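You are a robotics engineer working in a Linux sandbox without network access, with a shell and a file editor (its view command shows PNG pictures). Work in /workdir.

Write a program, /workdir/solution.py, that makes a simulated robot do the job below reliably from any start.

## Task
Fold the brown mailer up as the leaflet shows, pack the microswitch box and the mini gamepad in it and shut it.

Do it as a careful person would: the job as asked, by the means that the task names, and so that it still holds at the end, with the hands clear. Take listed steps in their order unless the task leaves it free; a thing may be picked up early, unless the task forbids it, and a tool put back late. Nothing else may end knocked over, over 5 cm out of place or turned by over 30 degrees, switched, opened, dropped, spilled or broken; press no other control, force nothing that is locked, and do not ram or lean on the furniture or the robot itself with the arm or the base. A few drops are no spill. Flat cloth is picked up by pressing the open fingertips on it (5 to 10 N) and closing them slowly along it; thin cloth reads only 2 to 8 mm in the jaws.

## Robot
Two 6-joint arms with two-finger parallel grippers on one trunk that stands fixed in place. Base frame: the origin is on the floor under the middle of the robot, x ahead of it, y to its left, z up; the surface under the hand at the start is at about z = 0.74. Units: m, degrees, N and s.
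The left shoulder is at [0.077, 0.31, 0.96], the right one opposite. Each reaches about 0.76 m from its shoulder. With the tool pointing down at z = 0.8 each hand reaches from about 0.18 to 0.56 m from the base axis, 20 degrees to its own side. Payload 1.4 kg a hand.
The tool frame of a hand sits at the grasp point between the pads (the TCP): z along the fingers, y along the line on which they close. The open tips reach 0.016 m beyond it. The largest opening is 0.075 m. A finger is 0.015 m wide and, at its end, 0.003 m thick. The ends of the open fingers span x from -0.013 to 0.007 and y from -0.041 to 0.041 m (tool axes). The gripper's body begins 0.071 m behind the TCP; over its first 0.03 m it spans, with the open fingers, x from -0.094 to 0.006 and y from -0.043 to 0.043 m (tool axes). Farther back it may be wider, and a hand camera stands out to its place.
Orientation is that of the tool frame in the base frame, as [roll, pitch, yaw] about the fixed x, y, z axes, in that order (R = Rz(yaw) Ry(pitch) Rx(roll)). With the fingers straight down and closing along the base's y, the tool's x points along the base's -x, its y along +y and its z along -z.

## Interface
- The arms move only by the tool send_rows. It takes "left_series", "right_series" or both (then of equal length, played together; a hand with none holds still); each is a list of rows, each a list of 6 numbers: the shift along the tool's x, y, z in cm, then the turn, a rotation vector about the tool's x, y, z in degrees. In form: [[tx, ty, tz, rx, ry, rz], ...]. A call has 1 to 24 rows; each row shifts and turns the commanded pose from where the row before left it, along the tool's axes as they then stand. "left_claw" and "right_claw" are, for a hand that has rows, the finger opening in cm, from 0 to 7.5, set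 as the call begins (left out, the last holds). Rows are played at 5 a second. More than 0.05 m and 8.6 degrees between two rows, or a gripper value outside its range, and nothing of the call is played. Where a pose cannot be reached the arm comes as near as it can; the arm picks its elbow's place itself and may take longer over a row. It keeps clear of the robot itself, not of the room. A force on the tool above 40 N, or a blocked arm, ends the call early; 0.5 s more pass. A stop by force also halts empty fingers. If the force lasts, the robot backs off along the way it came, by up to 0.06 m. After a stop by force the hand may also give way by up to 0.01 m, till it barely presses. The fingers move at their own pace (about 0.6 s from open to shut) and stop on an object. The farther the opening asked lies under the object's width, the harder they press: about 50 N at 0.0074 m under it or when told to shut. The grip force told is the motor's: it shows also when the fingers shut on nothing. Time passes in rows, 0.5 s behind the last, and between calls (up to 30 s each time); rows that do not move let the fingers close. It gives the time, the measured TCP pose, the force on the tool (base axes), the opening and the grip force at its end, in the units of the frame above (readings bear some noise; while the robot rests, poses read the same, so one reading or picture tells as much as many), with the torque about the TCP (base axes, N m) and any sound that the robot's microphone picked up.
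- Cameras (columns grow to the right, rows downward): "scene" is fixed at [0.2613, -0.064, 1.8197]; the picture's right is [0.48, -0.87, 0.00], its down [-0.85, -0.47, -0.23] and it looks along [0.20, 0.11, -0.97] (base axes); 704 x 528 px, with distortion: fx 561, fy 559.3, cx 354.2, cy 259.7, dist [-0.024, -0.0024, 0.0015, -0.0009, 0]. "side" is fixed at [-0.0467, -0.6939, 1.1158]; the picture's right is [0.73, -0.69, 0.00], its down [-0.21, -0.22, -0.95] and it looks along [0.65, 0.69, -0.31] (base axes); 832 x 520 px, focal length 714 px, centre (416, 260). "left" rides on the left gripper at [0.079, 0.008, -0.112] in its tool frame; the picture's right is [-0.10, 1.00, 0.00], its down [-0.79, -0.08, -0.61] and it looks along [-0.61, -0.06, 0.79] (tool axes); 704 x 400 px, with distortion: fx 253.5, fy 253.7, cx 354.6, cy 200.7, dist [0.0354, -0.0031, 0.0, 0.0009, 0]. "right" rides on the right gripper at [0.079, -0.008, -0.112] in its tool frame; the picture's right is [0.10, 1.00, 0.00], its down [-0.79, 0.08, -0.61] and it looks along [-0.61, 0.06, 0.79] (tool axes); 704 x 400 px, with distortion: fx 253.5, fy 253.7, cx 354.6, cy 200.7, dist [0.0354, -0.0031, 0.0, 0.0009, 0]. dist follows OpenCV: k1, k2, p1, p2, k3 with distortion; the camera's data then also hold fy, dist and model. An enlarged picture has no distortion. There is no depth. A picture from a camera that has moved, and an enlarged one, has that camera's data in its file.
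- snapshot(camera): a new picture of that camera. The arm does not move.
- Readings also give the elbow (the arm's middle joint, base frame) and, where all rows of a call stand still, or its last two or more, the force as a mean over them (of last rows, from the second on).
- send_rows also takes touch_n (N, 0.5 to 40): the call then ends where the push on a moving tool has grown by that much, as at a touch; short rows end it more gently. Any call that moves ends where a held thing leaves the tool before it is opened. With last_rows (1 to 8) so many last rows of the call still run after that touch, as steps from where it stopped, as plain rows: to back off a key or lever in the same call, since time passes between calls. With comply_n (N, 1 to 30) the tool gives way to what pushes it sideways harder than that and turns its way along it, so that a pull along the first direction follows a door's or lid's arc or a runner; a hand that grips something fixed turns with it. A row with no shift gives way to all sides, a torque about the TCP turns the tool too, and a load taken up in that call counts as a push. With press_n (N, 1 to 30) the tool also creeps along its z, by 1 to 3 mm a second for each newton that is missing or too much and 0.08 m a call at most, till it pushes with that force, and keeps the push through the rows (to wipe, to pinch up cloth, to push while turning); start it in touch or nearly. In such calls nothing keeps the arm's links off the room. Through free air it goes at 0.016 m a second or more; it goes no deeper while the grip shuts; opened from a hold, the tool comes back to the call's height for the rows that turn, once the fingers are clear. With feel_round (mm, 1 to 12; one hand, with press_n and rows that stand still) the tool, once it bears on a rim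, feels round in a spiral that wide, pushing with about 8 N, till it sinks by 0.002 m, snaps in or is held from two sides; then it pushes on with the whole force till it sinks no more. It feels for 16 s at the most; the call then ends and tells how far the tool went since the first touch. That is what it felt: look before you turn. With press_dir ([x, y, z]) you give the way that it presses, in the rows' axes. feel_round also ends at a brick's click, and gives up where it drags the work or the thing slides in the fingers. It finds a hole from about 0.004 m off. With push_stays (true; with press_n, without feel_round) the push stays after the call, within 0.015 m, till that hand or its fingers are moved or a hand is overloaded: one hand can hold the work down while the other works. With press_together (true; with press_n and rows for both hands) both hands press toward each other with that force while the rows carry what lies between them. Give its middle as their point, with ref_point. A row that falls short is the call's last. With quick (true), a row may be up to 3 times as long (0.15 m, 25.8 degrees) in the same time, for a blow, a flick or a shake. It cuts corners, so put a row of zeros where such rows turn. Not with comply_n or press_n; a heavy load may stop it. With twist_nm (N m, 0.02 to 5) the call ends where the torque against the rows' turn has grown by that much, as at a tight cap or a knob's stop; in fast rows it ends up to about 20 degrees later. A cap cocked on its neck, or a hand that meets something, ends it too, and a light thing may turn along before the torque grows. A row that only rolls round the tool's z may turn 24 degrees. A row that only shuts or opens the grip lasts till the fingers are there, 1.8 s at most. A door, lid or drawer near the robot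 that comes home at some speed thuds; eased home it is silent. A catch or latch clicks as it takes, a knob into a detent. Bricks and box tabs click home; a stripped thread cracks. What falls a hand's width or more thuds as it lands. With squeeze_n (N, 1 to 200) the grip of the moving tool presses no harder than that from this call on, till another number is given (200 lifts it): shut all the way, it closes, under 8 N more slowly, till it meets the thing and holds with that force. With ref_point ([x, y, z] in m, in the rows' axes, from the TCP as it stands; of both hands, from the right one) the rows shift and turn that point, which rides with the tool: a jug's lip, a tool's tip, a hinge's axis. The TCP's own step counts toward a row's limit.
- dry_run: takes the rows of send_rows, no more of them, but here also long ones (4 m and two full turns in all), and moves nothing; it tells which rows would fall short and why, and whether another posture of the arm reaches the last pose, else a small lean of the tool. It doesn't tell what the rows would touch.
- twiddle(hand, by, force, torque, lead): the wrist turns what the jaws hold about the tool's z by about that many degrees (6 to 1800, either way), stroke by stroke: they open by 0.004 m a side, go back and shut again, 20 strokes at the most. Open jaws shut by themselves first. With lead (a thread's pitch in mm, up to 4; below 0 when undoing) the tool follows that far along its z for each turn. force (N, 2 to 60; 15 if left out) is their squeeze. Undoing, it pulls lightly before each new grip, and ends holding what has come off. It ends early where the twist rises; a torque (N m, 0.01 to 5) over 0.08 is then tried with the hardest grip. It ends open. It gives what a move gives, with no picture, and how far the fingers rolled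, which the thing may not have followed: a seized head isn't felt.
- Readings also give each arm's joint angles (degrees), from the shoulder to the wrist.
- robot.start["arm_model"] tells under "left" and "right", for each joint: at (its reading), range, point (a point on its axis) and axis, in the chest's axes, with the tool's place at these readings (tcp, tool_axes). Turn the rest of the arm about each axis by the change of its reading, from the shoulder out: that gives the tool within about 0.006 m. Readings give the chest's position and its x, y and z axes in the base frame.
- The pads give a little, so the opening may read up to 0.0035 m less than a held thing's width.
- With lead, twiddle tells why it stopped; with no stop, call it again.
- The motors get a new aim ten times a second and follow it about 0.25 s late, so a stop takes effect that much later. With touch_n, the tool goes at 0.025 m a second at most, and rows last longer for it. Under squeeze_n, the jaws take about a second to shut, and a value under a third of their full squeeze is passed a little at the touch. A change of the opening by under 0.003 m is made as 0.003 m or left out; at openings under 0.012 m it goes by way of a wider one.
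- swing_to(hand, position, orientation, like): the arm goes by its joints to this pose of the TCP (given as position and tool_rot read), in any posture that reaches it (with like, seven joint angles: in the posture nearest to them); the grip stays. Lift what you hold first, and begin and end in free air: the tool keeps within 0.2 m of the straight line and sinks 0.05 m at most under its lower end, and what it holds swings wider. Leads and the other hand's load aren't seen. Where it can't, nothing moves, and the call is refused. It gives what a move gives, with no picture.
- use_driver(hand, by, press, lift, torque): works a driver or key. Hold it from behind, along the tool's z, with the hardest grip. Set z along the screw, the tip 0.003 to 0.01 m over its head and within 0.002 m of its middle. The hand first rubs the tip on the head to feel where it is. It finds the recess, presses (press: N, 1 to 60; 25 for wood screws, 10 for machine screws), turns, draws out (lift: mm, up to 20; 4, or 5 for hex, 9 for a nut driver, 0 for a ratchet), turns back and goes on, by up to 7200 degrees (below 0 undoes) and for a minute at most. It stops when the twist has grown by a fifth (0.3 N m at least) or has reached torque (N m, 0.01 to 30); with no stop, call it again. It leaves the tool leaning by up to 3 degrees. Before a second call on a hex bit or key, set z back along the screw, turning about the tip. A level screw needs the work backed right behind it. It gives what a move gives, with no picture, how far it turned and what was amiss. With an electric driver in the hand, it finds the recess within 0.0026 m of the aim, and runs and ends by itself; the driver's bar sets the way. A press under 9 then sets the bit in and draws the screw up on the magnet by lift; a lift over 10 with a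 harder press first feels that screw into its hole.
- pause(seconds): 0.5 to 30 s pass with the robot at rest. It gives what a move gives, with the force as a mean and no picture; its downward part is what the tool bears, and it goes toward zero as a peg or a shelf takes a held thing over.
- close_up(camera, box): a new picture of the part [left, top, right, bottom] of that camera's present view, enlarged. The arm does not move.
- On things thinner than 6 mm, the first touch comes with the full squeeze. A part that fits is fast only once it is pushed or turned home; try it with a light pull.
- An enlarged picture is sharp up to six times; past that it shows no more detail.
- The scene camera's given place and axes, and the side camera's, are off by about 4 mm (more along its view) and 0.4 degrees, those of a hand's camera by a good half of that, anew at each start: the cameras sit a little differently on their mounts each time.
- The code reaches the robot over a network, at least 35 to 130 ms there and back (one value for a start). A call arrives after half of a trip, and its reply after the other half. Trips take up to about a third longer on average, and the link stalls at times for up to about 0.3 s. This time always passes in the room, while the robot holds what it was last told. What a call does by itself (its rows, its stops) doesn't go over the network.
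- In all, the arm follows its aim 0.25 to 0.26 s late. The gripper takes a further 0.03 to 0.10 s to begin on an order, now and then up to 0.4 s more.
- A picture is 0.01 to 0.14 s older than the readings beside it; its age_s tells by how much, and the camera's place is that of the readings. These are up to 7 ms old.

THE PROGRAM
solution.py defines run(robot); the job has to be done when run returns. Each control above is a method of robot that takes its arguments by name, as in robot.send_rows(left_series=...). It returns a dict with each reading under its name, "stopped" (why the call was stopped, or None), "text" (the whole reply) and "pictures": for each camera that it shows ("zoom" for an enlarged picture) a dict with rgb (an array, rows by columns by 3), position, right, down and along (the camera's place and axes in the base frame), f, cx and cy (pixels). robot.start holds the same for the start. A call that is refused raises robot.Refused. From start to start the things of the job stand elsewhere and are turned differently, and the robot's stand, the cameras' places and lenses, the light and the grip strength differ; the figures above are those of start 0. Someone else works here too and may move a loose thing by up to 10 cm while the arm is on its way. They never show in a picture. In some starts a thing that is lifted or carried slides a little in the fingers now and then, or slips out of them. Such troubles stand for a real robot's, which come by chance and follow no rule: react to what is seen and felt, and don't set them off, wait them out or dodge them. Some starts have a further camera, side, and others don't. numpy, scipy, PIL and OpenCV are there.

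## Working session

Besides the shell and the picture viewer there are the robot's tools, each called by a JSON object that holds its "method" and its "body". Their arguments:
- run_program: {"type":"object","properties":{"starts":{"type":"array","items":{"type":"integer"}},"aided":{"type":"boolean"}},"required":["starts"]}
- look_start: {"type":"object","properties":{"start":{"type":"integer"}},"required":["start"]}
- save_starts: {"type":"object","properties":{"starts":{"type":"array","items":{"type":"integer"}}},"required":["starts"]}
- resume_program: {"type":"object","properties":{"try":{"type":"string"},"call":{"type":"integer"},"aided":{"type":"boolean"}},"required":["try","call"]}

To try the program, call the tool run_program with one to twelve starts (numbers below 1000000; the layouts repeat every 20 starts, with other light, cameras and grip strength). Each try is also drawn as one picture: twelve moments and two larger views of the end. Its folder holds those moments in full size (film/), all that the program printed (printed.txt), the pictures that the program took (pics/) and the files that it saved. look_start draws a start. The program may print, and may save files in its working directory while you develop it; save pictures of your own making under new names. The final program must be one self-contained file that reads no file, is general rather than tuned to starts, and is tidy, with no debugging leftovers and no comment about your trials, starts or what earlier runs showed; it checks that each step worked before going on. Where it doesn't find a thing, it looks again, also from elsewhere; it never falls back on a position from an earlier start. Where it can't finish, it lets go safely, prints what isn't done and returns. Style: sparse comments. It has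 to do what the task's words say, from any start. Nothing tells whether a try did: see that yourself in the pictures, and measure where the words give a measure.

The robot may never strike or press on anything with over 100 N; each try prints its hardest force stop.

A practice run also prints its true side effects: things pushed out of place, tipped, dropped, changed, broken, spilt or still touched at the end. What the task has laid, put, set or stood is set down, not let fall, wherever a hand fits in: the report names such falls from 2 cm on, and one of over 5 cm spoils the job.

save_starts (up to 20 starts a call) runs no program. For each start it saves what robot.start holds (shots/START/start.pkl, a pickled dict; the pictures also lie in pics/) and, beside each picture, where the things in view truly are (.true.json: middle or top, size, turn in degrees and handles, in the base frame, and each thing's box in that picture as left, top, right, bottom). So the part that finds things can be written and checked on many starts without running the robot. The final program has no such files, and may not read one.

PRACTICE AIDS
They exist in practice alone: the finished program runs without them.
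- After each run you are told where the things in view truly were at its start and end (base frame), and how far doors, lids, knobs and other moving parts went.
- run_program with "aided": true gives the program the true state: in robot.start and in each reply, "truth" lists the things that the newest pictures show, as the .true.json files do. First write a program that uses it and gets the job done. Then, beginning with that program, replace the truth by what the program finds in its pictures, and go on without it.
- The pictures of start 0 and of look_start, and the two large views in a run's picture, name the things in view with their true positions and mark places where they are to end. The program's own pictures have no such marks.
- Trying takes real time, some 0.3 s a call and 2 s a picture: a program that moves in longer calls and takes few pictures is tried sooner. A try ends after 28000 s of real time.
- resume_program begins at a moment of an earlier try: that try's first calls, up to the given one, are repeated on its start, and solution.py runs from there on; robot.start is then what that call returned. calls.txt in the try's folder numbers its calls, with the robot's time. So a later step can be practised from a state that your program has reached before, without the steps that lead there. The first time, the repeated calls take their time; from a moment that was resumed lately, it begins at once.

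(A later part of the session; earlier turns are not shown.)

```bash
cd /workdir && sed -n 280,462p prog/5_job.py
```

```text
            self.together({hand: [seat.leaning_out(BACK, u * drop).pushing(0, 0, -14 * min(1, 1.5 - u)) for u in shares],
                           holder: [hold.leaning_out(-BACK, 1.1 * u * drop - 1) for u in shares]}, 6)
            self.go(holder, self.hold, step=12)
            self.rig.grip(holder, 30)
            self.angles.update(front=88, back=88)
            self.look('front', 'back')
            front, back = self.angle('front'), self.angle('back')
            if min(front, back) > least and back < 92:
                self.let_go()
                return self.attach(hand, seat.R)
            y, extra = (y - 2.5, extra) if front < 82 else (y + (back < 83) * 2, extra + np.clip(88.5 - back, -2, 1))
            self.pinch(holder)
            self.bear_down(10)
            self.go(hand, Touch(self.tip(hand), seat.R))
            self.rig.grip(hand, 18)
            self.fly(hand, seat.beside(0, 0, 16), seat.beside(0, 0, 60), step=10)
            self.angles.update(front=89, back=78)
        raise Failed('the front and back walls could not be held upright')

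    def roll(self, hand):
        """Raise a side wall and roll it over the ears, ending with the jaws astride it."""
        s, holder = SIDE[hand], self.holder
        outer, top, inner = (f'{hand} {name}' for name in ('outer', 'top', 'inner'))

        def leaning(aside, ahead):
            return turn([0, s * aside, 0]) @ tool(0, 0, ahead)

        def touch(raised, rolled, reach, aside, ahead, width, force, y=-12):
            t = contact(inner, {outer: raised, top: rolled / 2, inner: rolled / 2}, (s * (INNER_X + reach), y),
                        leaning(aside, ahead), 1, width, np.array([-s, 0, 0]))
            return t.pushing(*force * unit(t.force))

        low = Touch((s * 235, -30, 15), leaning(52, 0))
        self.fly(hand, low.beside(0, 0, 45), low, claw=0)
        self.go(holder, self.hold.pushing(0, 0, -4), self.hold.beside(0, 0, 42), step=10)
        self.go(hand, low.beside(-s * 38, 0, 0))
        self.go(hand, *[touch(a, 0, 44, 48, 0, 0, 1.5, -30) for a in (12, 20)])
        self.go(holder, self.hold.pushing(0, 0, -4), self.hold.pushing(0, 0, -16), step=10)
        self.go(hand, *[touch(a, 0, 44, 48, a / 3, 0, 1.8, a / 4 - 30) for a in (25, 35, 45, 60)], step=10)
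        self.angles.update({outer: 55, top: 8, inner: 7})
        self.look(outer)
        if self.angle(outer) < 30:
            self.angles.update({top: 0, inner: 0})
            raise Failed(f'the {hand} side wall slipped off the finger')
        self.go(hand, touch(68, 0, 28, 42, 24, 0, 2), touch(72, 0, 15, 35, 28, 0, 2), step=10)
        self.rig.grip(hand, 45)
        for stage in (((88, 8, 30, 33, 3), (90, 25, 34, 30, 4), (90, 45, 36, 25, 4)),
                      ((90, 70, 38, 22, 5), (90, 90, 38, 20, 5)), ((90, 105, 38, 15, 5), (90, 120, 38, 10, 5))):
            self.go(hand, *[touch(*row[:4], 30, 45, row[4]) for row in stage])
        wall = Touch((s * 85, -12, 22), leaning(0, 30))
        self.go(hand, *[wall.beside(-s * 17, 0, z).pushing(0, 0, -2) for z in (13, 0)])
        self.go(hand, *[wall.beside(-s * 10, 0, 0)] * 2, claw=30)

    def seat(self, hand):
        """Squeeze the rolled wall and tip the grip inward, so that the inner pad draws the tab down into its slot."""
        s, clicks = SIDE[hand], self.rig.clicks
        wall = Touch((s * 85, -7, 30), tool(0, 0, 42), ZERO, np.array([0, 0, 5.]))
        self.go(hand, wall.beside(-s * 10, 0, 0))
        for push in (13, 18, 10):
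            self.go(hand, *[wall.pushing(0, 0, -2)] * 3, step=4, claw=8)
            for tilt in (0, 5, 10, 13, 17):
                if tilt < 15 or self.rig.clicks == clicks:
                    tilted = Touch(self.tip(hand, wall.at), turn([0, -s * tilt, 0]) @ wall.R, ZERO, wall.at)
                    self.go(hand, tilted.pushing(0, 0, -push))
            self.go(hand, wall, step=12)
            self.go(hand, wall, wall, claw=30)
            if self.rig.clicks > clicks:
                break
        else:
            self.rig.grip(hand, 60)
        self.fly(hand, wall.beside(0, -12, 58), wall.beside(s * 95, -12, 78), step=20)
        self.rest(hand)
        rolled = {f'{hand} outer': 90, f'{hand} top': 81, f'{hand} inner': 98}
        self.angles.update(rolled)
        self.look(f'{hand} outer', 'back')
        if self.angle(f'{hand} outer') > 78:
            self.angles.update({**rolled, f'{hand} front ear': 90, f'{hand} back ear': 90})

    def press_top(self, hand):
        """Push a rolled wall's top down flat, which drives its tab home."""
        s = SIDE[hand]
        if self.holder:
            self.let_go()
            self.look()
        top = Touch((s * 82, -10, 62), tool(s * 90, 0, 8))
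        aside = top.beside(s * 100, -15, 60)
        self.fly(hand, aside, top.beside(0, 0, 35), claw=0)
        self.go(hand, top.beside(0, 0, 10), trim=.8)
        self.go(hand, top.pushing(0, 0, -5), step=4)
        if abs(self.tip(hand)[2] - 63) > 7:
            raise Failed(f'the finger missed the {hand} side wall')
        self.go(hand, *[top.pushing(0, 0, -13)] * 3, step=5)
        self.go(hand, top, top.beside(0, 0, 20), step=10)
        self.fly(hand, aside)
        self.rest(hand)
        self.angles.update({f'{hand} top': 89, f'{hand} inner': 90.5})
        self.look()

    def pick(self, thing):
        """Grip a thing across its width, as upright as the arm's reach allows, looking at it again on the way down."""
        rig, pose, hand = self.rig, self.find(thing), self.sides[thing]

        def over(z, grasp):
            return rig.arms[hand].command(np.array([*pose[:2], TABLE + z]), about_z(pose[2]) @ grasp)

        def ease(grasp):
            command = over(90, grasp)
            return min(command.margin, 8) - abs(command.roll) / 50 - 150 * (1 + grasp[2, 2])

        def still_there(height):
            rig.move({hand: [over(height, grasp)] * 2}, claws={hand: 75}, squeeze_n=200)
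            score, seen = spot_thing(rig.picture(hand), thing)
            log('   pick',height,'%.2f'%score,seen-pose)
            if score < (.25 if np.linalg.norm(seen[:2] - pose[:2]) < 10 else SURE):
                seen = self.find(thing)
            step = np.r_[seen[:2] - pose[:2], wrap(seen[2] - pose[2], 180)]
            pose[:] += step
            return np.abs(step).max() < 15

        for _ in range(4):
            grasp = max(GRASPS, key=ease)
            if still_there(110 if over(110, grasp).margin > 3 else 70) and still_there(45):
                break
        low = 4 + 30 * abs(grasp[2, 1]) + 6 * abs(grasp[2, 0])
        rig.move({hand: [over(35, grasp)] + [over(low, grasp)] * 2}, 12)
        if rig.tip(hand)[2] > TABLE + low + 7:
            raise Failed(f'the fingers came down on the {thing.name}')
        rig.grip(hand, 0, squeeze_n=20)
        rig.grip(hand, 0)
        self.load = Load(thing, hand, about_z(pose[2]) @ grasp, rig.tip(hand))
        self.check_grip()
        return self.load

    def carrying(self):
        return self.load and abs(self.rig.width(self.load.hand) - self.load.thing.size[1]) < 6

    def check_grip(self):
        if not self.carrying():
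            raise Failed(f'the {self.load.thing.name} is not in the hand')

    def set_down(self, spot):
        """Leave the load on the table, with the fingertips at `spot`."""
        rig, (_, hand, R, _) = self.rig, self.load
        here = rig.tip(hand)
        for point, step in ((here + [0, 0, 14], 8), ([*spot[:2], np.clip(here[2] + 14, TABLE, TABLE + 120)], 20),
                            (spot + [0, 0, 12], 20), (spot - [0, 0, 1], 6)):
            rig.move({hand: [rig.arms[hand].command(np.array(point), R)]}, step)
            self.check_grip()
        rig.grip(hand, 75, squeeze_n=200)
        self.load = None
        rig.move({hand: [rig.arms[hand].command(spot + [0, 0, 70], R)]})
        self.station([hand])

    def put_back(self):
        """Return the load to where it was taken from, or failing that lower it onto whatever lies below."""
        rig, hand = self.rig, self.load.hand
        try:
            rig.settle(hand)
            here = self.here(hand)
            if abs(here.point[0]) < 200:
                self.fly(hand, *[here._replace(point=point) for point in
                                 ((*here.point[:2], 110), (SIDE[hand] * 224, -10, 175))], step=20)
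            self.set_down(self.load.place)
        except Failed:
            rig.settle(hand)
            with suppress(Failed):
                here = self.here(hand)
                self.together({hand: [here._replace(point=(*here.point[:2], 4))]}, touch_n=10)

    def back_off(self):
        if self.carrying():
            self.put_back()
        self.load = None
        super().back_off()

    def put_aside(self, thing, clearance):
        """Move a thing that lies in the hands' way, or hardly within reach, to the nearest handy spot that is free."""
        rig, pose = self.rig, self.find(thing)
        hand = self.sides.setdefault(thing, 'left' if pose[1] > 0 else 'right')
        shoulder = rig.arms[hand].points[0, :2]
        if abs(pose[1]) < clearance or np.linalg.norm(pose[:2] - shoulder) > 495:
            plan = plan_points(0)[..., :2]
            distance = np.linalg.norm(plan - pose[:2], axis=2)
```

```bash
cd /workdir && cat prog/1_rig.py prog/2_model.py
```

```text
"""Fold the mailer, pack the microswitch box and the gamepad in it, and shut it.

Units are mm, degrees and N. The mailer's frame lies on the table under the middle of
its base, with x to the right and y toward the lid; its pose is (x, y, yaw).
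"""
import re
from collections import namedtuple
from contextlib import suppress
from itertools import cycle

import cv2
import numpy as np
from scipy.optimize import least_squares
from scipy.spatial.transform import Rotation

TABLE = 740
SQUARE = -90
HANDS = ('left', 'right')
SIDE = {'left': -1, 'right': 1}
OTHER = {'left': 'right', 'right': 'left'}
TIP = np.array([0., 0, 16])
ZERO = np.zeros(3)
DOWN = np.diag([-1., 1, -1])
CELL = 2
PLAN_X, PLAN_Y = np.arange(100., 720, CELL), np.arange(-620., 620, CELL)

Command = namedtuple('Command', 'position R roll margin')


class Failed(Exception):
    pass


def turn(vector):
    """Rotation matrix of a rotation vector."""
    return cv2.Rodrigues(np.radians(np.asarray(vector, float)))[0]


def turn_of(R):
    return Rotation.from_matrix(R).as_rotvec(degrees=True)


def about_x(angle):
    return turn([angle, 0, 0])


def about_z(angle):
    return turn([0, 0, angle])


def polar(angle):
    return np.array([np.cos(np.radians(angle)), np.sin(np.radians(angle))])


def bearing(vector):
    return np.degrees(np.arctan2(vector[1], vector[0]))


def wrap(angle, period=360):
    return (angle + period / 2) % period - period / 2


def unit(vector):
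    return vector / (np.linalg.norm(vector, axis=-1, keepdims=True) + 1e-9)


def ramp(value, low, high):
    return np.clip((value - low) / (high - low), 0, 1)


def sample(image, uv):
    uv = np.asarray(uv, 'f4')
    return cv2.remap(image, uv[..., 0].copy(), uv[..., 1].copy(), cv2.INTER_LINEAR, borderMode=cv2.BORDER_REPLICATE)


def plan_points(height):
    """A grid over the table, with x down its rows."""
    return np.dstack(np.meshgrid(PLAN_X, PLAN_Y, [TABLE + height], indexing='ij'))


def tool(heading, toward=0, lean=0):
    """Fingers down, gripper body toward `heading`, tips leaning toward `toward` (degrees left of +y)."""
    way = about_z(toward) @ [0, 1, 0]
    return turn(np.cross([0, 0, -1], way) * lean) @ about_z(heading + 90) @ DOWN


def spin_between(start, end):
    """The turn from one command to the next; the long way round where the wrist has to roll that way."""
    spin = turn_of(start.R.T @ end.R)
    return spin * (1 - 360 / np.linalg.norm(spin)) if spin[2] * (end.roll - start.roll) < -90 * 90 else spin


def jaw(R, width, side, x=0, z=16):
    """A point of the tool on that finger which lies toward `side`."""
    return np.array([x, np.sign(R[:, 1] @ side) * width / 2, z])


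class Arm:
    """Kinematics of one arm, and how its true pose differs from its readings."""
    JOINTS = [0, 1, 3, 4, 5, 6]
    # degrees per N m: what the servos yield, and what bends beyond the encoders
    SERVO = np.degrees(1 / np.array([80, 80, 80, 11, 11, 11.]))
    FLEX = np.array([.04, .04, .04, .8, .9, .6])
    MOST_STRAIN = 9.5
    # joint offsets, camera mount (shift, turn), arm mount (shift, turn)
    SPREAD = np.repeat([.8, 3, 2, .25, 15, .6], 3)

    def __init__(self, model, chest):
        self.at, self.limits, points, axes = (np.array(model[key], float)[self.JOINTS]
                                              for key in ('at', 'range', 'point', 'axis'))
        self.points, self.axes = 1e3 * (points + chest), unit(axes)
        self.tcp = 1e3 * (np.array(model['tcp']) + chest)
        u, _, v = np.linalg.svd(np.array(model['tool_axes']).T)
        self.R = u @ v
        self.side = -np.sign(self.points[0, 1])
        self.error = np.zeros(18)
        self.home = self.inverse(np.array([400, self.points[0, 1], 800]), DOWN)[0]

    def forward(self, q):
        R, t, points, axes = np.eye(3), ZERO, [], []
        for point, axis, angle in zip(self.points, self.axes, q - self.at):
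            points.append(R @ point + t)
            axes.append(R @ axis)
            Q = turn(axis * angle)
            R, t = R @ Q, t + R @ (point - Q @ point)
        return R @ self.tcp + t, R @ self.R, np.array(points), np.array(axes)

    def inverse(self, p, R):
        """Joint angles for a pose, and their distance from the limits (negative if out of reach)."""
        swing = bearing(p - 190 * R[:, 2] - self.points[0])
        roll = wrap(swing - bearing(-R[:, 0]))
        q = np.array([self.side * swing, 35, 90, 40, 90, np.clip(self.side * roll, -100, 100)])
        for _ in range(40):
            a, A, points, axes = self.forward(q)
            miss = np.r_[p - a, 200 * np.radians(turn_of(R @ A.T))]
            if np.linalg.norm(miss) < .1:
                return q, np.abs(q[:, None] - self.limits).min()
            J = np.vstack([np.cross(axes, a - points).T, 200 * axes.T])
            step = np.degrees(np.linalg.solve(J.T @ J + 20 * np.eye(6), J.T @ miss))
            q = np.clip(q + step * min(1, 25 / np.abs(step).max()), *self.limits.T)
        return q, -np.linalg.norm(miss)

    def sag(self, q):
        p, R, points, axes = self.forward(q)
        weights = [(1, 10, points[2]), (2, 10, points[2:4].mean(0)), (3, 4.5, points[4]),
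                   (4, 4, points[5]), (5, 7, p - R @ [20, 0, 130])]
        torque = sum(-w * np.cross(axes, at - points)[:, 2] * (np.arange(6) <= k) for k, w, at in weights)
        return self.FLEX * (torque / 1e3 - [0, 9, 5, .3, 0, 0])

    def true_pose(self, q, error=None, sag=None):
        e = self.error if error is None else error
        p, R = self.forward(q + e[:6] + (self.sag(q) if sag is None else sag))[:2]
        Q = turn(e[15:])
        return self.points[0] + Q @ (p - self.points[0]) + e[12:15], Q @ R

    def home_miss(self, error):
        """How far from its reading these errors put the hand in the middle of its range, where it is off by little."""
        return self.true_pose(self.home, error)[0] - self.forward(self.home)[0]

    def command(self, point, R, force=ZERO, at=TIP):
        """The pose to command so that the tool's point `at` truly lies on `point` and pushes with `force`."""
        Q = turn(self.error[15:]).T
        point = self.points[0] + Q @ (point - self.error[12:15] - self.points[0])
        q, margin = self.inverse(point - Q @ R @ at, Q @ R)
        _, _, points, axes = self.forward(q)
        strain = np.cross(axes, point - points) @ force / 1e3 * (self.SERVO + self.FLEX)
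        q = q - self.error[:6] - self.sag(q) + strain * min(1, self.MOST_STRAIN / (np.abs(strain).max() + 1e-9))
        if margin >= 0:
            margin = min((q - self.limits[:, 0]).min(), (self.limits[:, 1] - q).min())
        return Command(*self.forward(q)[:2], self.side * q[5], margin)


class Camera:
    """One picture, with the lens and the pose that it was taken with."""

    def __init__(self, name, data):
        self.name, self.rgb = name, np.asarray(data['rgb'])
        self.position = 1e3 * np.array(data['position'], float)
        self.axes = np.column_stack([data['right'], data['down'], data['along']])
        self.focal = np.array([data['f'], data.get('fy') or data['f']])
        self.centre = np.array([data['cx'], data['cy']])
        self.dist = np.zeros(5) if data.get('dist') is None else np.array(data['dist'], float)
        self.size = np.array(self.rgb.shape[1::-1])

    def table_colour(self):
        points = plan_points(0)[100:240:3, 85:-85:3]
        colours = sample(self.rgb, self.project(points))[self.sees(points)].astype(float)
        colours = colours[colours.sum(1) > .6 * np.percentile(colours.sum(1), 70)]
        warmth = (colours[:, 0] - colours[:, 2]) / colours.sum(1)
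        return np.median(colours[warmth <= np.median(warmth)], 0)

    def classify(self, table):
        """Sort the pixels by their colour relative to the table's."""
        r, g, b = cv2.split(cv2.GaussianBlur((self.rgb / table).astype('f4'), (0, 0), .7))
        total = r + g + b + .2
        self.light, self.brown = np.log(total / 3.2), (r - b) / total
        self.yellow, self.blue = ramp((g - b) / total, .16, .21), ramp(self.brown, -.04, -.09)
        warm = ramp(self.brown, .06, .11)
        self.card, self.dark = warm * (1 - self.yellow), (1 - warm) * ramp(self.light, -.6, -.85)

    def posed(self, position, axes):
        other = Camera.__new__(Camera)
        other.__dict__.update(self.__dict__, position=position, axes=axes)
        return other

    def nudged(self, error):
        return self.posed(self.position + error[:3], turn(error[3:]) @ self.axes)

    def depth(self, points):
        return (points - self.position) @ self.axes[:, 2]

    def sees(self, points):
        uv = self.project(points)
        return (self.depth(points) > 30) & (uv > 3).all(-1) & (uv < self.size - 4).all(-1)

    def project(self, points):
        d = (points - self.position) @ self.axes
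        x, y = (np.clip(d[..., k] / np.maximum(d[..., 2], 1), -3, 3) for k in (0, 1))
        k1, k2, p1, p2, k3 = self.dist
        r = np.minimum(x * x + y * y, 4)
        bent = [x * k + 2 * p1 * x * y + p2 * (r + 2 * x * x), y * k + p1 * (r + 2 * y * y) + 2 * p2 * x * y]
        return np.stack(bent, -1) * self.focal + self.centre


class Rig:
    """The robot, with moves and pictures in true coordinates."""

    def __init__(self, robot):
        self.robot = robot
        self.last = robot.start
        chest = np.array(self.last['chest position'])
        self.arms = {h: Arm(self.last['arm_model'][h], chest) for h in HANDS}
        self.aim = {h: self.reading(h) for h in HANDS}
        self.scene = Camera('scene', self.last['pictures']['scene'])
        self.scene_error = np.zeros(6)
        self.table_colours = {}
        self.clicks = 0

    def reading(self, hand):
        R = Rotation.from_euler('xyz', self.last[hand + '_tool_rot'], degrees=True).as_matrix()
        return Command(1e3 * np.array(self.last[hand + '_position']), R, SIDE[hand] * self.joints(hand)[5], 0)

    def joints(self, hand):
        return np.array(self.last[hand + '_joint angles'], float)[Arm.JOINTS]

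    def bent_joints(self, hand):
        q = self.joints(hand)
        strain = np.clip(self.arms[hand].inverse(*self.aim[hand][:2])[0] - q, -15, 15)
        return q - strain * Arm.FLEX / Arm.SERVO

    def pose(self, hand):
        return self.arms[hand].true_pose(self.bent_joints(hand))

    def tip(self, hand, at=TIP):
        p, R = self.pose(hand)
        return p + R @ at

    def width(self, hand):
        return 1e3 * self.last[hand + '_width']

    def rows(self, ways, step, swing):
        """Rows for each hand, and for each row the number of the waypoint that it leads to."""
        rows, leads_to = {h: [] for h in ways}, []
        now = {h: self.aim[h] for h in ways}
        for i in range(max(map(len, ways.values()))):
            goal = {h: way[min(i, len(way) - 1)] for h, way in ways.items()}
            shift = {h: goal[h].position - now[h].position for h in ways}
            spin = {h: spin_between(now[h], goal[h]) for h in ways}
            n = max(max(np.linalg.norm(shift[h]) / step, np.linalg.norm(spin[h]) / swing) for h in ways)
            n = max(1, int(np.ceil(n)))
            for h in ways:
                for k in range(n):
                    R = now[h].R @ turn(spin[h] * k / n)
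                    rows[h].append([float(v) for v in (*(R.T @ shift[h] / n / 10), *(spin[h] / n))])
            leads_to += [i] * n
            now = goal
        return rows, leads_to

    def move(self, ways, step=35, swing=8, claws=None, **options):
        """Play each hand's list of commands, all hands together."""
        for hand, way in ways.items():
            if any(command.margin < 0 for command in way):
                raise Failed(f'the {hand} hand cannot reach its place')
        rows, leads_to = self.rows(ways, step, swing)
        options.update({h + '_claw': mm / 10 for h, mm in (claws or {}).items()})
        for i in range(0, len(leads_to), 24):
            try:
                self.last = self.robot.send_rows(**{h + '_series': r[i:i + 24] for h, r in rows.items()}, **options)
            except self.robot.Refused as refusal:
                raise Failed(f'a move was refused: {refusal}')
            text = self.last['text']
            self.clicks += len(re.findall('heard:.*click', text))
            if self.last['stopped'] or 'out of reach' in text:
                self.aim.update({h: self.reading(h) for h in ways})
                lost = re.search(r'row (\d+).*left the tool', text)
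                if not lost:
                    raise Failed('an arm was stopped on its way')
                done = leads_to[min(i + int(lost.group(1)), len(leads_to)) - 1]
                return self.move({h: way[min(done, len(way) - 1):] for h, way in ways.items()}, step, swing)
        self.aim.update({h: way[-1] for h, way in ways.items()})

    def can(self, hand, *way):
        rows = {hand + '_series': self.rows({hand: way}, np.inf, np.inf)[0][hand]}
        return all(command.margin >= 0 for command in way) and 'fall short' not in self.robot.dry_run(**rows)['text']

    def settle(self, hand):
        """Command a hand to where it is, which ends its push and makes its aim known again."""
        self.aim[hand] = self.reading(hand)
        with suppress(self.robot.Refused):
            self.last = self.robot.swing_to(hand=hand, position=self.last[hand + '_position'],
                                            orientation=self.last[hand + '_tool_rot'], like=self.last[hand + '_joint angles'])

    def grip(self, hand, width, **options):
        self.move({hand: [self.aim[hand]] * 2}, claws={hand: width}, **options)

    def wait(self, seconds):
        self.last = self.robot.pause(seconds=seconds)

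    def raw_picture(self, name, centre=None, span=None):
        """A camera's picture as reported; of the scene camera, enlarged to `span` around `centre` if given."""
        if centre is None:
            cam = Camera(name, self.robot.snapshot(camera=name)['pictures'][name])
        else:
            size = self.scene.size
            half = size / 2 * min(1, span * self.scene.focal[0] / self.scene.depth(centre) / size[1])
            middle = np.clip(self.scene.project(centre), half, size - half)
            box = [int(v) for v in (*(middle - half), *(middle + half))]
            cam = Camera(name, self.robot.close_up(camera=name, box=box)['pictures']['zoom'])
        if name in HANDS:
            p, R = self.reading(name)[:2]
            cam.mount = R.T @ (cam.position - p), R.T @ cam.axes
            cam.joints = self.bent_joints(name)
            cam.sag = self.arms[name].sag(cam.joints)
        if name not in self.table_colours:
            self.table_colours[name] = cam.table_colour()
        cam.classify(self.table_colours[name])
        return cam

    def corrected(self, cam, error=None):
        if cam.name not in HANDS:
            return cam.nudged(self.scene_error if error is None else error)
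        arm = self.arms[cam.name]
        e = arm.error if error is None else error
        p, R = arm.true_pose(cam.joints, e, cam.sag)
        return cam.posed(p + R @ (cam.mount[0] + e[6:9]), R @ turn(e[9:12]) @ cam.mount[1])

    def picture(self, name, centre=None, span=None):
        return self.corrected(self.raw_picture(name, centre, span))
def arc(x, y, radius, angles):
    return [tuple((x, y) + radius * polar(a)) for a in angles]


def mirrored(half):
    return half + [(-x, y) for x, y in half[::-1]]


Panel = namedtuple('Panel', 'parent pivot axis outline')
BACK, WALL_TOP, LID_END, TUCK_END = 51.5, 110.6, 209.8, 263.5
EAR_X, WING_X, INNER_X = 84.8, 76.7, 154.1


def blank():
    """The die-cut blank. Base and back wall both hinge on the table, as either may be the one that lies flat."""
    panels = {
        'base': (None, (0, BACK), (-1, 0), mirrored([(88.2, -BACK), (88.2, BACK)])),
        'front': ('base', (0, -BACK), (-1, 0),
                  mirrored(arc(0, -WALL_TOP, 11, (70, 35, 0)) + [(85.5, -WALL_TOP), (85.5, -BACK)])),
        'back': (None, (0, BACK), (1, 0), mirrored([(85.5, BACK), (85.5, WALL_TOP)])),
        'lid': ('back', (0, WALL_TOP), (1, 0), mirrored([(78, WALL_TOP), (78, LID_END)])),
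        'tuck': ('lid', (0, LID_END), (1, 0), mirrored([(72, LID_END)] + arc(50, TUCK_END - 22, 22, (0, 30, 60, 90))))}
    ear = [(EAR_X, 55), (128.5, 55), (132.5, 59), (132.5, 93.5), (108, 107.5), (EAR_X, 107.5)]
    wing = [(WING_X, 113), (90, 116), (104, 126), (127, 156), (127, 187), (78, 203.5), (WING_X, 203.5)]
    inner = [(INNER_X, 48.5), (211.5, 46), (211.5, 8), (214, 8)]
    for side, s in SIDE.items():
        for name, parent, outline in (
                ('front ear', 'front', [(x, -y) for x, y in ear]),
                ('back ear', 'back', ear),
                ('wing', 'lid', wing),
                ('outer', 'base', [(88.2, -53), (147.4, -53), (147.4, 53), (88.2, 53)]),
                ('top', f'{side} outer', [(147.4, -48.5), (INNER_X, -48.5), (INNER_X, 48.5), (147.4, 48.5)]),
                ('inner', f'{side} top', inner + [(x, -y) for x, y in inner[::-1]])):
            panels[f'{side} {name}'] = parent, (s * outline[0][0], 0), (0, -s), [(s * x, y) for x, y in outline]
    return {name: Panel(parent, np.array([*pivot, 1.5]), np.array([*axis, 0.]), np.array(outline, 'f4'))
            for name, (parent, pivot, axis, outline) in panels.items()}


PANELS = blank()


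def fold(angles):
    """Each panel's turn and shift from the flat blank, for these hinge angles."""
    frames = {None: (np.eye(3), ZERO)}
    for name, panel in PANELS.items():
        Q, (R, t) = turn(panel.axis * angles.get(name, 0)), frames[panel.parent]
        frames[name] = R @ Q, t + R @ (panel.pivot - Q @ panel.pivot)
    return frames


def on(name, angles, spot, z=1.5):
    R, t = fold(angles)[name]
    return R @ [*spot, z] + t


def placed(pose, points):
    return np.asarray(points, float) @ about_z(pose[2]).T + [pose[0], pose[1], TABLE]


class Touch(namedtuple('Touch', 'point R force at', defaults=(ZERO, TIP))):
    """The tool's point `at` on `point` of the mailer's frame, turned to R and pushing with `force`."""

    def beside(self, *shift):
        return Touch(np.add(self.point, shift), self.R, ZERO, self.at)

    def pushing(self, *force):
        return self._replace(force=np.array(force, float))

    def leaning_out(self, crease, angle):
        """The same hold on a wall that leans outward from its crease at y = `crease`."""
        Q, pivot = about_x(-np.sign(crease) * angle), np.array([0, crease, 1.5])
        return self._replace(point=pivot + Q @ (self.point - pivot), R=Q @ self.R)


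def finger_skin():
    points = []
    for z in np.arange(16, -62, -2.):
        edge = np.interp(-z, [-16, 3, 22, 35, 48], [-6, -25, -45, -60, -94])
        thickness = np.interp(-z, [-16, 10, 45, 62], [2, 7, 23, 25])
        for x in np.linspace(edge, 6, int((6 - edge) / 3) + 2):
            points += [(x, 0, z), (x, thickness * np.interp(x, [-94, -40, 6], [.3, .8, 1]), z)]
    return np.array(points)


FINGER = finger_skin()


def contact(name, angles, spot, R, moment=0, width=0, side=None):
    """Where the fingers, with their tip over `spot`, first meet a panel's outer face, and the push for a hinge moment."""
    panel, (Q, t) = PANELS[name], fold(angles)[name]
    signs = (1, -1) if side is None else (np.sign(R[:, 1] @ side),)
    skin = np.concatenate([(FINGER + [0, width / 2, 0]) * [1, s, 1] for s in signs])
    flat = (skin - TIP - [0, np.mean(signs) * width / 2, 0]) @ R.T @ Q + [*spot, 0]
    k = next(k for k in np.argsort(-flat[:, 2])
             if cv2.pointPolygonTest(panel.outline, flat[k, :2].tolist(), False) >= 0)
    lever = abs(np.cross(flat[k] - panel.pivot, panel.axis)[2])
    return Touch(Q @ [*flat[k, :2], 0] + t, R, Q[:, 2] * moment / max(lever, 15), skin[k])


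def blend(table, u):
    """The row of a table for the value u of its first column."""
    first, *others = zip(*table)
    return [np.interp(u, first, column) for column in others]
```

```bash
cd /workdir && cat prog/4_hands.py prog/dev.py prog/aided.py prog/x.py; cat brief.sh; cat tmp/dry.py
```

```text
LOOKOUTS = (300, 360, 960), (380, 250, 1000), (260, 470, 1000)
SURE = .47


class Hands:
    """Both hands at work on the mailer, whose pose and hinge angles are kept up to date."""

    def __init__(self, robot):
        self.rig = Rig(robot)
        self.pose, self.angles = None, {}
        self.bias = dict.fromkeys(HANDS, ZERO)
        self.holder = self.hold = self.anchor = self.load = None
        self.loaded = set()

    measure = staticmethod(measure)

    def angle(self, name):
        return self.angles.get(name, 0)

    def command(self, hand, touch, pose=None):
        pose = self.pose if pose is None else pose
        Q = about_z(pose[2])
        point = placed(pose, touch.point + self.bias[hand])
        return self.rig.arms[hand].command(point, Q @ touch.R, Q @ touch.force, touch.at)

    def tip(self, hand, at=TIP):
        return (self.rig.tip(hand, at) - placed(self.pose, ZERO)) @ about_z(self.pose[2])

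    def here(self, hand):
        return Touch(self.tip(hand), about_z(self.pose[2]).T @ self.rig.pose(hand)[1])

    def together(self, ways, step=8, trim=0, **options):
        """Follow each hand's touches. With `trim`, that share of the last miss is made up for in later moves."""
        self.rig.move({h: [self.command(h, touch) for touch in way] for h, way in ways.items()}, step, **options)
        self.follow()
        for hand, way in ways.items():
            bias = self.bias[hand] + trim * (way[-1].point - self.tip(hand, way[-1].at))
            self.bias[hand] = bias * min(1, 25 / (np.linalg.norm(bias) + 1e-9))
            (self.loaded.add if way[-1].force.any() else self.loaded.discard)(hand)

    def go(self, hand, *way, step=8, claw=None, trim=0):
        self.together({hand: way}, step, trim, claws=None if claw is None else {hand: claw})

    def fly(self, hand, *way, step=30, claw=None):
        self.bias[hand] = ZERO
        self.go(hand, *way, step=step, claw=claw)

    def rest(self, *hands):
        """Hover beside the mailer, out of the scene camera's way, with the hand's camera on it."""
        square, z = [*self.pose[:2], SQUARE], 200 if self.angle('lid') > 25 else 135
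        self.bias.update(dict.fromkeys(hands, ZERO))
        self.loaded -= set(hands)
        self.rig.move({h: [self.command(h, Touch((SIDE[h] * 225, -50, z), tool(SIDE[h] * 90, SIDE[h] * 90, 35)), square)]
                       for h in hands})

    def station(self, hands, x=300, y=360, z=960):
        self.rig.move({h: [self.rig.arms[h].command(np.array([x, -SIDE[h] * y, z]), DOWN)] for h in hands},
                      claws=dict.fromkeys(hands, 75))

    def press(self, hand, spot, R, force, high):
        """Pin the flat card to the table under a fingertip."""
        touch = Touch((*spot, 4), R)
        self.fly(hand, touch.beside(0, 0, high), touch.beside(0, 0, 8), claw=0)
        self.go(hand, touch.pushing(0, 0, -6), step=4)
        touch = Touch(self.tip(hand), R)
        self.together({hand: [touch.pushing(*force)]}, 5, swing=3)
        return touch

    def attach(self, hand, R):
        """From now on the mailer goes where this hand takes it."""
        self.holder, self.hold = hand, Touch(self.tip(hand), R)
        self.bias[hand] = ZERO
        foot, (p, R) = self.hold.point * [1, 1, 0], self.rig.pose(hand)
        self.anchor = foot, R.T @ (placed(self.pose, foot) - p), self.pose[2] - bearing(R[:, 1])

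    def follow(self):
        if self.holder:
            (p, R), (foot, at, yaw) = self.rig.pose(self.holder), self.anchor
            yaw = wrap(yaw + bearing(R[:, 1]))
            self.pose = np.array([*(p + R @ at - about_z(yaw) @ foot)[:2], yaw])

    def bear_down(self, force, step=6):
        self.go(self.holder, self.hold.pushing(0, 0, -force), step=step)

    def let_go(self):
        hand, hold, self.holder = self.holder, self.hold, None
        self.go(hand, hold, step=12)
        self.rig.grip(hand, 30)
        self.fly(hand, hold.beside(0, -10, 55), hold.beside(SIDE[hand] * 110, -20, 85), step=20)
        self.rest(hand)

    def look(self, *hinges):
        """Measure the mailer's pose and these hinge angles."""
        if self.holder and self.rig.width(self.holder) < .8:
            raise Failed('the mailer slipped from the hand')
        cams = [self.rig.picture('scene', placed(self.pose, (0, 40, 40)), 560)]
        cams += [self.rig.picture(h) for h in HANDS if not (self.load and self.load.hand == h)]
        spreads = {'back': 3} if self.angle('back') > 45 > self.angle('left outer') else {}
        spreads.update(dict.fromkeys(hinges, 18))
        loaded = self.loaded | {self.holder} - {None}
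        quality, pose, angles = self.measure(cams, self.pose, self.angles, spreads, loaded)
        if quality < (.02 if loaded else .1):
            raise Failed('the mailer does not look as it should')
        self.pose, self.angles = pose, angles
        if self.holder:
            self.attach(self.holder, self.hold.R)
        return cams

    def viewpoints(self):
        """The hands as they stand, and then the free ones at one lookout after the other."""
        yield
        for lookout in LOOKOUTS:
            self.station([h for h in HANDS if h != self.holder], *lookout)
            yield

    def find(self, thing):
        """Where a thing lies on the table."""
        for _ in self.viewpoints():
            for name in ('scene', *HANDS):
                score, pose = spot_thing(self.rig.picture(name), thing)
                if score > SURE:
                    return pose
        raise Failed(f'the {thing.name} is not to be seen')

    def back_off(self):
        """After a move that went wrong, draw back the hands that do not hold the mailer."""
        if self.holder and not self.pinching(self.holder):
            self.holder = None
        for hand in HANDS:
            self.rig.settle(hand)
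        for hand in [hand for hand in HANDS[::-1] if hand != self.holder]:
            here = self.here(hand)
            away = here.beside(*(-45 * here.R[:, 2]))
            way = [away, here.beside(0, 0, 45), away.beside(SIDE[hand] * 50, 0, 25)]
            self.rig.grip(hand, min(self.rig.width(hand) + 12, 75), squeeze_n=200)
            if abs(here.point[0]) < 200 or here.point[2] < 60:
                self.bias[hand] = ZERO
                for options in (way[:2], way[2:]):
                    for touch in [touch for touch in options if self.rig.can(hand, self.command(hand, touch))][:1]:
                        self.fly(hand, touch, step=15)
            try:
                self.rest(hand)
            except Failed:
                self.rig.settle(hand)
        if self.holder:
            self.bear_down(13)

    def recover(self, *hinges):
        self.back_off()
        for _ in self.viewpoints():
            with suppress(Failed):
                return self.look(*hinges)
        raise Failed('the mailer is not to be seen')

    def pinching(self, hand):
        return .8 < self.rig.width(hand) < 7

    def pinch(self, hand):
        self.rig.grip(hand, 0, squeeze_n=200)
        if not self.pinching(hand):
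            raise Failed(f'the {hand} hand missed the card')

    def insist(self, done, step, *args, hinges=(), tries=3):
        """Repeat a step until `done` holds; after a mishap, back off and look at these hinges first."""
        reason = 'the card would not go where it should'
        for _ in range(tries):
            if done():
                return
            try:
                step(*args)
            except Failed as mishap:
                reason = str(mishap)
                log('MISHAP',mishap,[(f.name,f.lineno) for f in traceback.extract_tb(sys.exc_info()[2])][1:4])
                self.recover(*hinges)
        if not done():
            raise Failed(reason)

    def bring(self, hinge, least, step, *args, also=(), tries=3):
        self.insist(lambda: self.angle(hinge) >= least, step, *args, hinges=(*also, hinge), tries=tries)
import pickle,base64,traceback,sys
np.set_printoptions(precision=1, suppress=True, linewidth=200)
LOG=open('log.txt','w')
def log(*a): print(*a,file=LOG,flush=True)
def short(n):
    n=n[13:].replace('lid wing','wing').replace('wall top','top').replace(' wall','').replace(' flap','')
    return n
def abbr(n): return ''.join(w[0] for w in n.split()).upper() if ' ' in n else n
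class Spy:
    def __init__(s,robot,n): s.r=robot; s.start=robot.start; s.n=n; s.Refused=robot.Refused; s.T={}; s.said={}; s.note(robot.start)
    def note(s,r):
        s.fresh={t['name']:t for t in r.get('truth',[])}; s.T.update(s.fresh)
        x=[l for l in r['text'].split('\n') if not l.startswith(('t:','left_','right_','chest','left joints allow','right joints allow','stops so far'))]
        if not r.get('pictures') and x: log('   >>',' / '.join(x)[:300])
    def __getattr__(s,k):
        def call(**a):
            r=getattr(s.r,k)(**a); s.n+=1
            if k!='dry_run': s.note(r)
            return r
        return call
    def angles(s):
        a={short(n):t['now'] for n,t in s.T.items() if 'now' in t}; m=s.T.get('brown mailer')
        if m and m['tilt']>2 and a.get('front',0)<60: a['base']=m['tilt']; a['back']=a.get('back',0)-m['tilt']
        else: a['base']=0
        return a
    def pose(s):
        m=s.T['brown mailer']; yaw=m['yaw']; c=1e3*np.array(m['centre'][:2])
        if m['tilt']>2:
            b=s.T['brown mailer back wall']; yaw=bearing(b['axis']) if 'brown mailer back wall' in s.fresh else yaw
            return np.array([*(c-polar(yaw+90)*51.5*(1-np.cos(np.radians(m['tilt'])))),yaw])
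        P=[(t['pivot'],PANELS[short(n)].pivot) for n,t in s.fresh.items() if 'now' in t and PANELS[short(n)].parent in('base',None)]
        if len(P)>=3:
            a=np.array([complex(*p[0][:2]) for p in P]); b=np.array([complex(*p[1][:2]) for p in P]); y=np.degrees(np.angle(np.sum((a-a.mean())*np.conj(b-b.mean()))))
            yaw=np.clip(y,yaw-.5,yaw+.5)
        return np.array([*c,yaw])
    def show(s,full=False):
        if 'brown mailer' not in s.T: return ''
        a={k:round(v) for k,v in s.angles().items()}; d={k:v for k,v in a.items() if abs(v-s.said.get(k,0))>=2 or full and v}; s.said.update(d); p=s.pose()
        t=' |%.0f %.0f %.0f'%tuple(p) if full or np.abs(p-s.said.get('p',0)).max()>2.5 else ''
        if t: s.said['p']=p
        return ' '.join('%s=%d'%(abbr(k),v) for k,v in sorted(d.items()))+t
def save(job,tag):
    rig=job.rig
    st=dict(T=rig.robot.T,n=rig.robot.n,aim={h:tuple(a) for h,a in rig.aim.items()},err={h:rig.arms[h].error for h in HANDS},scene_error=rig.scene_error,scene=dict(rig.scene.__dict__,rgb=0),white=rig.table_colours,
            job={k:(tuple(v) if isinstance(v,Touch) else {tuple(t):h for t,h in v.items()} if k=='sides' else {tuple(t) for t in v} if k in('cleared','packed') else v) for k,v in job.__dict__.items() if k!='rig'})
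    pickle.dump(st,open(f'ck_{rig.robot.n}.pkl','wb')); log('==',rig.robot.n,tag,'t%.0f'%rig.last['t'],rig.robot.show())
def begin(robot):
    st=pickle.loads(base64.b64decode(STATE)) if STATE else None
    spy=Spy(robot,st['n'] if st else 0)
    if st: spy.start=dict(spy.start,pictures={'scene':dict(rgb=np.zeros((4,4,3),'u1'),position=ZERO,right=ZERO,down=ZERO,along=ZERO,f=1,cx=0,cy=0)})
    job=Job(spy); rig=job.rig
    if st:
        spy.T={**st['T'],**spy.T}; rig.aim={h:Command(*a) if len(a)==4 else Command(*a[:2],rig.reading(h).roll,a[2]) for h,a in st['aim'].items()}; rig.scene_error=st['scene_error']; job.__dict__.update(st['job']); rig.scene.__dict__.update(st['scene']); rig.table_colours=st['white']
        if job.hold: job.hold=Touch(*job.hold)
        for h in HANDS: rig.arms[h].error=st['err'][h]
        if job.holder and len(job.anchor)==2: job.attach(job.holder,job.hold.R)
    return job
_together=Hands.together
def together(self,ways,*a,**k):
    _together(self,ways,*a,**k); f=sys._getframe(1)
    while f.f_code.co_name in('go','fly','against_backstop','bear_down'): f=f.f_back
    out=[]
    for h,w in ways.items():
        e=w[-1].point-self.tip(h,w[-1].at)
        out.append('%s(%d %d %d)e(%d %d %d)F(%d %d %d)w%.0f'%(h[0],*np.round(w[-1].point),*np.round(e),*np.round(-about_z(self.pose[2]).T@self.rig.last[h+'_ft_force']),self.rig.width(h)))
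    log(' ',f.f_code.co_name,*out,self.rig.robot.show())
Hands.together=together
def record(job,cams,tag,**more):
    spy=job.rig.robot; D=[dict(c.__dict__,brown=0,light=0,yellow=0,blue=0,card=0,dark=0,rgb=cv2.imencode('.jpg',c.rgb,[1,97])[1]) for c in cams]
    pickle.dump(dict(cams=D,tag=tag,prior=(job.pose,dict(job.angles)),true=(spy.pose() if spy.T else None,spy.angles()),T=spy.T,shift=getattr(job,'shift',0),holder=job.holder,**more),open(f'look_{spy.n:03d}.pkl','wb'))
def see(job,cam='side',p=(0,0,60),size=400):
    c=job.side; u=c.project(placed(job.pose,p)); h=np.array([1.6,1])*size*c.focal[0]/c.depth(placed(job.pose,p))/3.2
    job.rig.robot.close_up(camera='side',box=[int(v) for v in (*np.maximum(u-h,0),*np.minimum(u+h,c.size))])
ab=lambda n:abbr(n)
def measure_logged(self,cams,pose,angles,spreads,loaded):
    spy=self.rig.robot; q,p,a=measure(cams,pose,angles,spreads,loaded); tag=sys._getframe(2).f_code.co_name
    record(self,cams,tag,hinges=[h for h,v in spreads.items() if v>5],spreads=spreads,loaded=loaded,white=self.rig.table_colours,got=(q,p,a))
    t=''
    if spy.T:
        if not hasattr(self,'shift'): self.shift=p-spy.pose(); log('shift',self.shift)
        e=p-spy.pose()-self.shift; ta=spy.angles(); bad=np.any(abs(e)>(5,5,2.5)) or any(abs(a[h]-ta.get(h,0))>(2 if h=='back' else 5 if h in('lid','base','front') else 9) for h in spreads)
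        t='e(%d %d %d) '%tuple(np.round(e))+' '.join('%s/%.0f'%(ab(h),ta.get(h,0)) for h in spreads)
    log('VIS!' if t and bad else '  see',spy.n,tag,'(%d %d %d)'%tuple(np.round(p)),*['%s=%.0f'%(ab(h),a[h]) for h in spreads],'q%.2f'%q,t)
    return q,p,a
Hands.measure=measure_logged
_insist=Hands.insist
def insist(self,done,step,*a,**k):
    n=self.rig.robot.n; count=[0]
    def counted(*a): count[0]+=1; return step(*a)
    _insist(self,done,counted,*a,**k)
    if count[0]: save(self,step.__name__+('' if count[0]==1 else '*%d'%count[0]))
    if step.__name__==UNTIL and count[0]: raise KeyboardInterrupt
Hands.insist=insist
def steps(job): return [(f.__name__,lambda f=f:job.carry_out(f)) for f in STAGES.values()]
def run(robot):
    job=begin(robot)
    S=steps(job)
    try:
        for k in range(getattr(job,'k',0),len(S)):
            job.k=k; S[k][1](); job.k=k+1; save(job,S[k][0].upper())
            if k==0: log('edge',job.edge,1e3*job.rig.robot.T['mailer leaflet']['centre'][0]-592 if 'mailer leaflet' in job.rig.robot.T else '')
            if S[k][0]==UNTIL: break
    except KeyboardInterrupt: pass
    except Exception: log('ERR',repr(sys.exc_info()[1]),[(f.name,f.lineno) for f in traceback.extract_tb(sys.exc_info()[2])][1:])
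    log('end',job.rig.robot.show(True))
_drag,_press=Job.drag,Hands.press
def shove(job):
    if not getattr(job,'shoved',0):
        job.shoved=1; r=np.random.default_rng(int(job.edge+abs(job.shift[0])*1e3)); d=np.r_[polar(r.uniform(-100,100))*r.uniform(50,100),r.uniform(-12,12)]
        job.pose=job.pose+d; log('SHOVE',d)
def drag(job,*a):
    if job.rig.robot.start['left_ft_force'][0]>0: shove(job)
    return _drag(job,*a)
def press(job,*a):
    shove(job); return _press(job,*a)
Job.drag=drag; Hands.press=press
# brief.sh n: only the unusual lines of the last n runs
for d in $(ls -d runs/* | tail -${1:-1}); do echo "## $d"; grep -E '^(VIS|MISHAP|ERR|end|shift|edge)|\*[0-9]|>> [^h]|pinch_ears \(.*front' $d/log.txt | cut -c1-200 | sed -E "s/^== //; s/\('counted', [0-9]+\), //; s/the commanded pose is now the measured one//; s/ hand out of reach, approached as far as the arm can//" | head -${2:-14} | tr '\n' ';'; echo; done
# offline run of solution.py (aided build) with an ideal robot. usage: dry.py [edge=250] [from=step] [to=step]
import sys,os,pickle,traceback
os.chdir('/tmp'); O=dict(a.split('=') for a in sys.argv[1:])
exec(compile(open('/workdir/solution.py').read(),'solution.py','exec'))
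from scipy.spatial import cKDTree
log=lambda *a:None; st=pickle.load(open('/workdir/shots/7/start.pkl','rb'))
def seg(a,b,r):
    a,b=np.array(a,float),np.array(b,float); n=int(np.linalg.norm(b-a)/max(4,r*.5))+2
    return np.c_[np.linspace(a,b,n),np.full(n,r)]
def cloud(arm,tcp,R,w):
    F=FINGER[::3]; F=np.r_[F+[0,w/2,0],(F+[0,w/2,0])*[1,-1,1]]
    P={'finger':np.c_[F,np.zeros(len(F))],'body':np.array([(x,y,z,0) for x in np.linspace(-94,6,10) for y in np.linspace(-1,1,9)*max(40,w/2+23) for z in (-62,-80)]),
       'motor':seg((-44,0,-100),(-44,0,-175),30),'cam':np.r_[seg((-15,0,-105),(70,0,-118),9),[[85,0,-118,24]]]}
    P={k:np.c_[v[:,:3]@R.T+tcp,v[:,3]] for k,v in P.items()}
    q,m=arm.inverse(tcp,R); _,_,pts,ax=arm.forward(q); c=tcp+R@[-44,0,-166]; out=ax[4]*np.sign(ax[4]@(pts[4]-c))
    P['j5']=np.r_[seg(c+out*40,c+out*70,34),seg(c+out*60,pts[3]+out*30,28)]; P['j4']=seg(pts[3]-ax[3]*20,pts[3]+ax[3]*20,36); P['fore']=seg(pts[3],pts[2],38)
    return P,m
GRID={}
for n,p in PANELS.items():
    P=p.outline; g=np.stack(np.meshgrid(np.arange(P[:,0].min(),P[:,0].max(),4),np.arange(P[:,1].min(),P[:,1].max(),4)),-1).reshape(-1,2)
    g=g[[cv2.pointPolygonTest(P,(float(a),float(b)),False)>=0 for a,b in g]]; GRID[n]=np.r_[np.c_[g,np.full(len(g),1.5)],RIM[OWNER==list(PANELS).index(n)][::2]+[0,0,1.5]]
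class Fake:
    start=dict(st,truth=[],text=''); Refused=Exception; n=0
    T={'mailer leaflet':{'centre':[(float(O.get('edge',250))+592)/1e3]}}
    def show(s,*a): return ''
    def __getattr__(s,k): return lambda **a:dict(Fake.start,pictures={},stopped=None)
class C2(Command): pass
cmd=Arm.command
def command(s,point,R,force=ZERO,at=TIP):
    c=C2(*cmd(s,point,R,force,at)); c.true=(point-R@at,R); c.args=(point,R,force,at); return c
Arm.command=command
import glob
ERRS=[pickle.load(open(sorted(glob.glob(d+'/ck_*.pkl'))[0],'rb'))['err'] for d in glob.glob('/workdir/runs/093*')+glob.glob('/workdir/runs/089*')]
TRUE={}; W={'left':0,'right':0}; OUT={}; ON=[False]; LAST=[None]
def names(): return [(f.name,f.lineno) for f in traceback.extract_stack() if f.filename=='solution.py']
def warn(key,v):
    k=('/'.join(f'{n}:{l}' for n,l in names() if n not in('together','go','fly','<lambda>','<listcomp>','against_backstop','insist','bring',*[f.__name__ for f in STAGES.values()])),key); OUT[k]=min(OUT.get(k,1e9),v)
def move(s,ways,step=0,swing=0,claws=None,**o):
    W.update(claws or {}); free=any(n in('fly','rest','station') for n,_ in names())
    if ON[0] and free:
        T=fold(job.angles); K={n:cKDTree(placed(job.pose,X@T[n][0].T+T[n][1])) for n,X in GRID.items()}
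    for i in range(max(map(len,ways.values()))):
        old=dict(TRUE)
        for h,w in ways.items():
            x=w[min(i,len(w)-1)]; s.aim[h]=x
            if hasattr(x,'true'): TRUE[h]=x.true
            if 'audit' in O and ON[0] and hasattr(x,'args') and x.margin<22:
                A=s.arms[h]; ms=[]
                for E in ERRS:
                    A.error=E[h]
                    for d in ((-10,0,0),(12,0,0),(0,12,0),(0,-12,0)): ms.append(cmd(A,x.args[0]+d,*x.args[1:]).margin)
                A.error=np.zeros(18)
                if min(ms)<3: warn(f'{h[0]} p{i} AUDIT nominal {x.margin:.0f} bad {np.mean(np.array(ms)<0):.2f} q{A.inverse(*x[:2])[0].round()}',min(ms))
            if x.margin<5 and ON[0]: warn(f'{h[0]} p{i} margin',x.margin)
        if len(TRUE)==2 and len(old)==2 and ON[0]:
            C={h:cloud(s.arms[h],*s.aim[h][:2],W[h])[0] for h in TRUE}
            best=min(((np.linalg.norm(a[:,None,:3]-b[None,:,:3],axis=2)-a[:,None,3]-b[None,:,3]).min(),k,l) for k,a in C['left'].items() for l,b in C['right'].items() for a,b in [(a[::5] if len(a)>200 else a,b[::5] if len(b)>200 else b)])
            if best[0]<30: warn('CMD arms %s-%s'%best[1:],best[0])
            for u in ((.25,.5,.75,1) if free else (1,)):
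                C={}
                for h in TRUE:
                    p=old[h][0]+u*(TRUE[h][0]-old[h][0]); R=old[h][1]@turn(u*turn_of(old[h][1].T@TRUE[h][1])); C[h],m=cloud(s.arms[h],p,R,W[h])
                    if h not in ways: continue
                    if m<2 and u<1: warn(f'{h[0]} p{i} via',m)
                    for k,v in C[h].items():
                        if k!='finger' and (v[:,2]-v[:,3]).min()<TABLE+10: warn(f'{h[0]} {k} table',(v[:,2]-v[:,3]).min()-TABLE)
                        d=np.hypot(np.maximum(v[:,0]-150,0),np.maximum(v[:,2]-TABLE-175,0))-v[:,3]
                        if d.min()<5: warn(f'{h[0]} {k} chest',d.min())
                        if free and (k!='finger' or u in(.25,.5,.75)):
                            for n,t in K.items():
                                d=(t.query(v[:,:3],distance_upper_bound=60)[0]-v[:,3]).min()-1.5
                                if d<(8 if k!='finger' else 3): warn(f'{h[0]} p{i} {k}-{abbr(n)}',d)
                best=min(((np.linalg.norm(a[:,None,:3]-b[None,:,:3],axis=2)-a[:,None,3]-b[None,:,3]).min(),k,l) for k,a in C['left'].items() for l,b in C['right'].items() for a,b in [(a[::5] if len(a)>200 else a,b[::5] if len(b)>200 else b)])
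                if best[0]<15: warn('arms %s-%s'%best[1:],best[0])
Rig.move=move; Rig.can=lambda s,h,*c:c[0].position[0]>222; Rig.settle=lambda s,h:0; Rig.pose=lambda s,h:TRUE.get(h,s.aim[h][:2]); Rig.width=lambda s,h:W[h]
def look(s,*a):
    if s.holder: s.attach(s.holder,s.hold.R)
    if sys._getframe(1).f_code.co_name in('pinch_ears','fold_flap') and a!=('front','back') and not s.angle('right outer'): s.angles.update(back=81)
    return [Fake]
Hands.look=look; Hands.pinch=lambda s,h:W.update({h:3}); Hands.together=_together; Hands.insist=_insist; Job.carrying=lambda *a:1; Job.in_tray=lambda s,t,f,c:len(c)>1 and not s.packed.add(t)
Hands.find=lambda s,t:np.array((420,-340,20.) if t is SWITCH else (420,340,100.)); Rig.picture=lambda *a:Fake; Fake.name=0
spot_thing=lambda c,t,floor=0:(1,np.array([*job.pose]) if floor else job.find(t))
_seat=Job.seat
job=Job(Fake()); job.pose=np.array([380,0,-85.]); job.edge=float(O.get('edge',250)); job.sides={SWITCH:'right',PAD:'left'}; job.station(HANDS); job.rig.clicks=0
_go=Hands.go
def go(s,*a,**k):
    if sys._getframe(1).f_code.co_name=='seat': s.rig.clicks+=1
    return _go(s,*a,**k)
Hands.go=go
for name,f in steps(job)[1:]:
    ON[0]=ON[0] or name==O.get('from','raise_walls'); f()
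    for (a,b),v in OUT.items(): print(a,b,'%.0f'%v)
    OUT.clear()
    if name==O.get('to'): break
```

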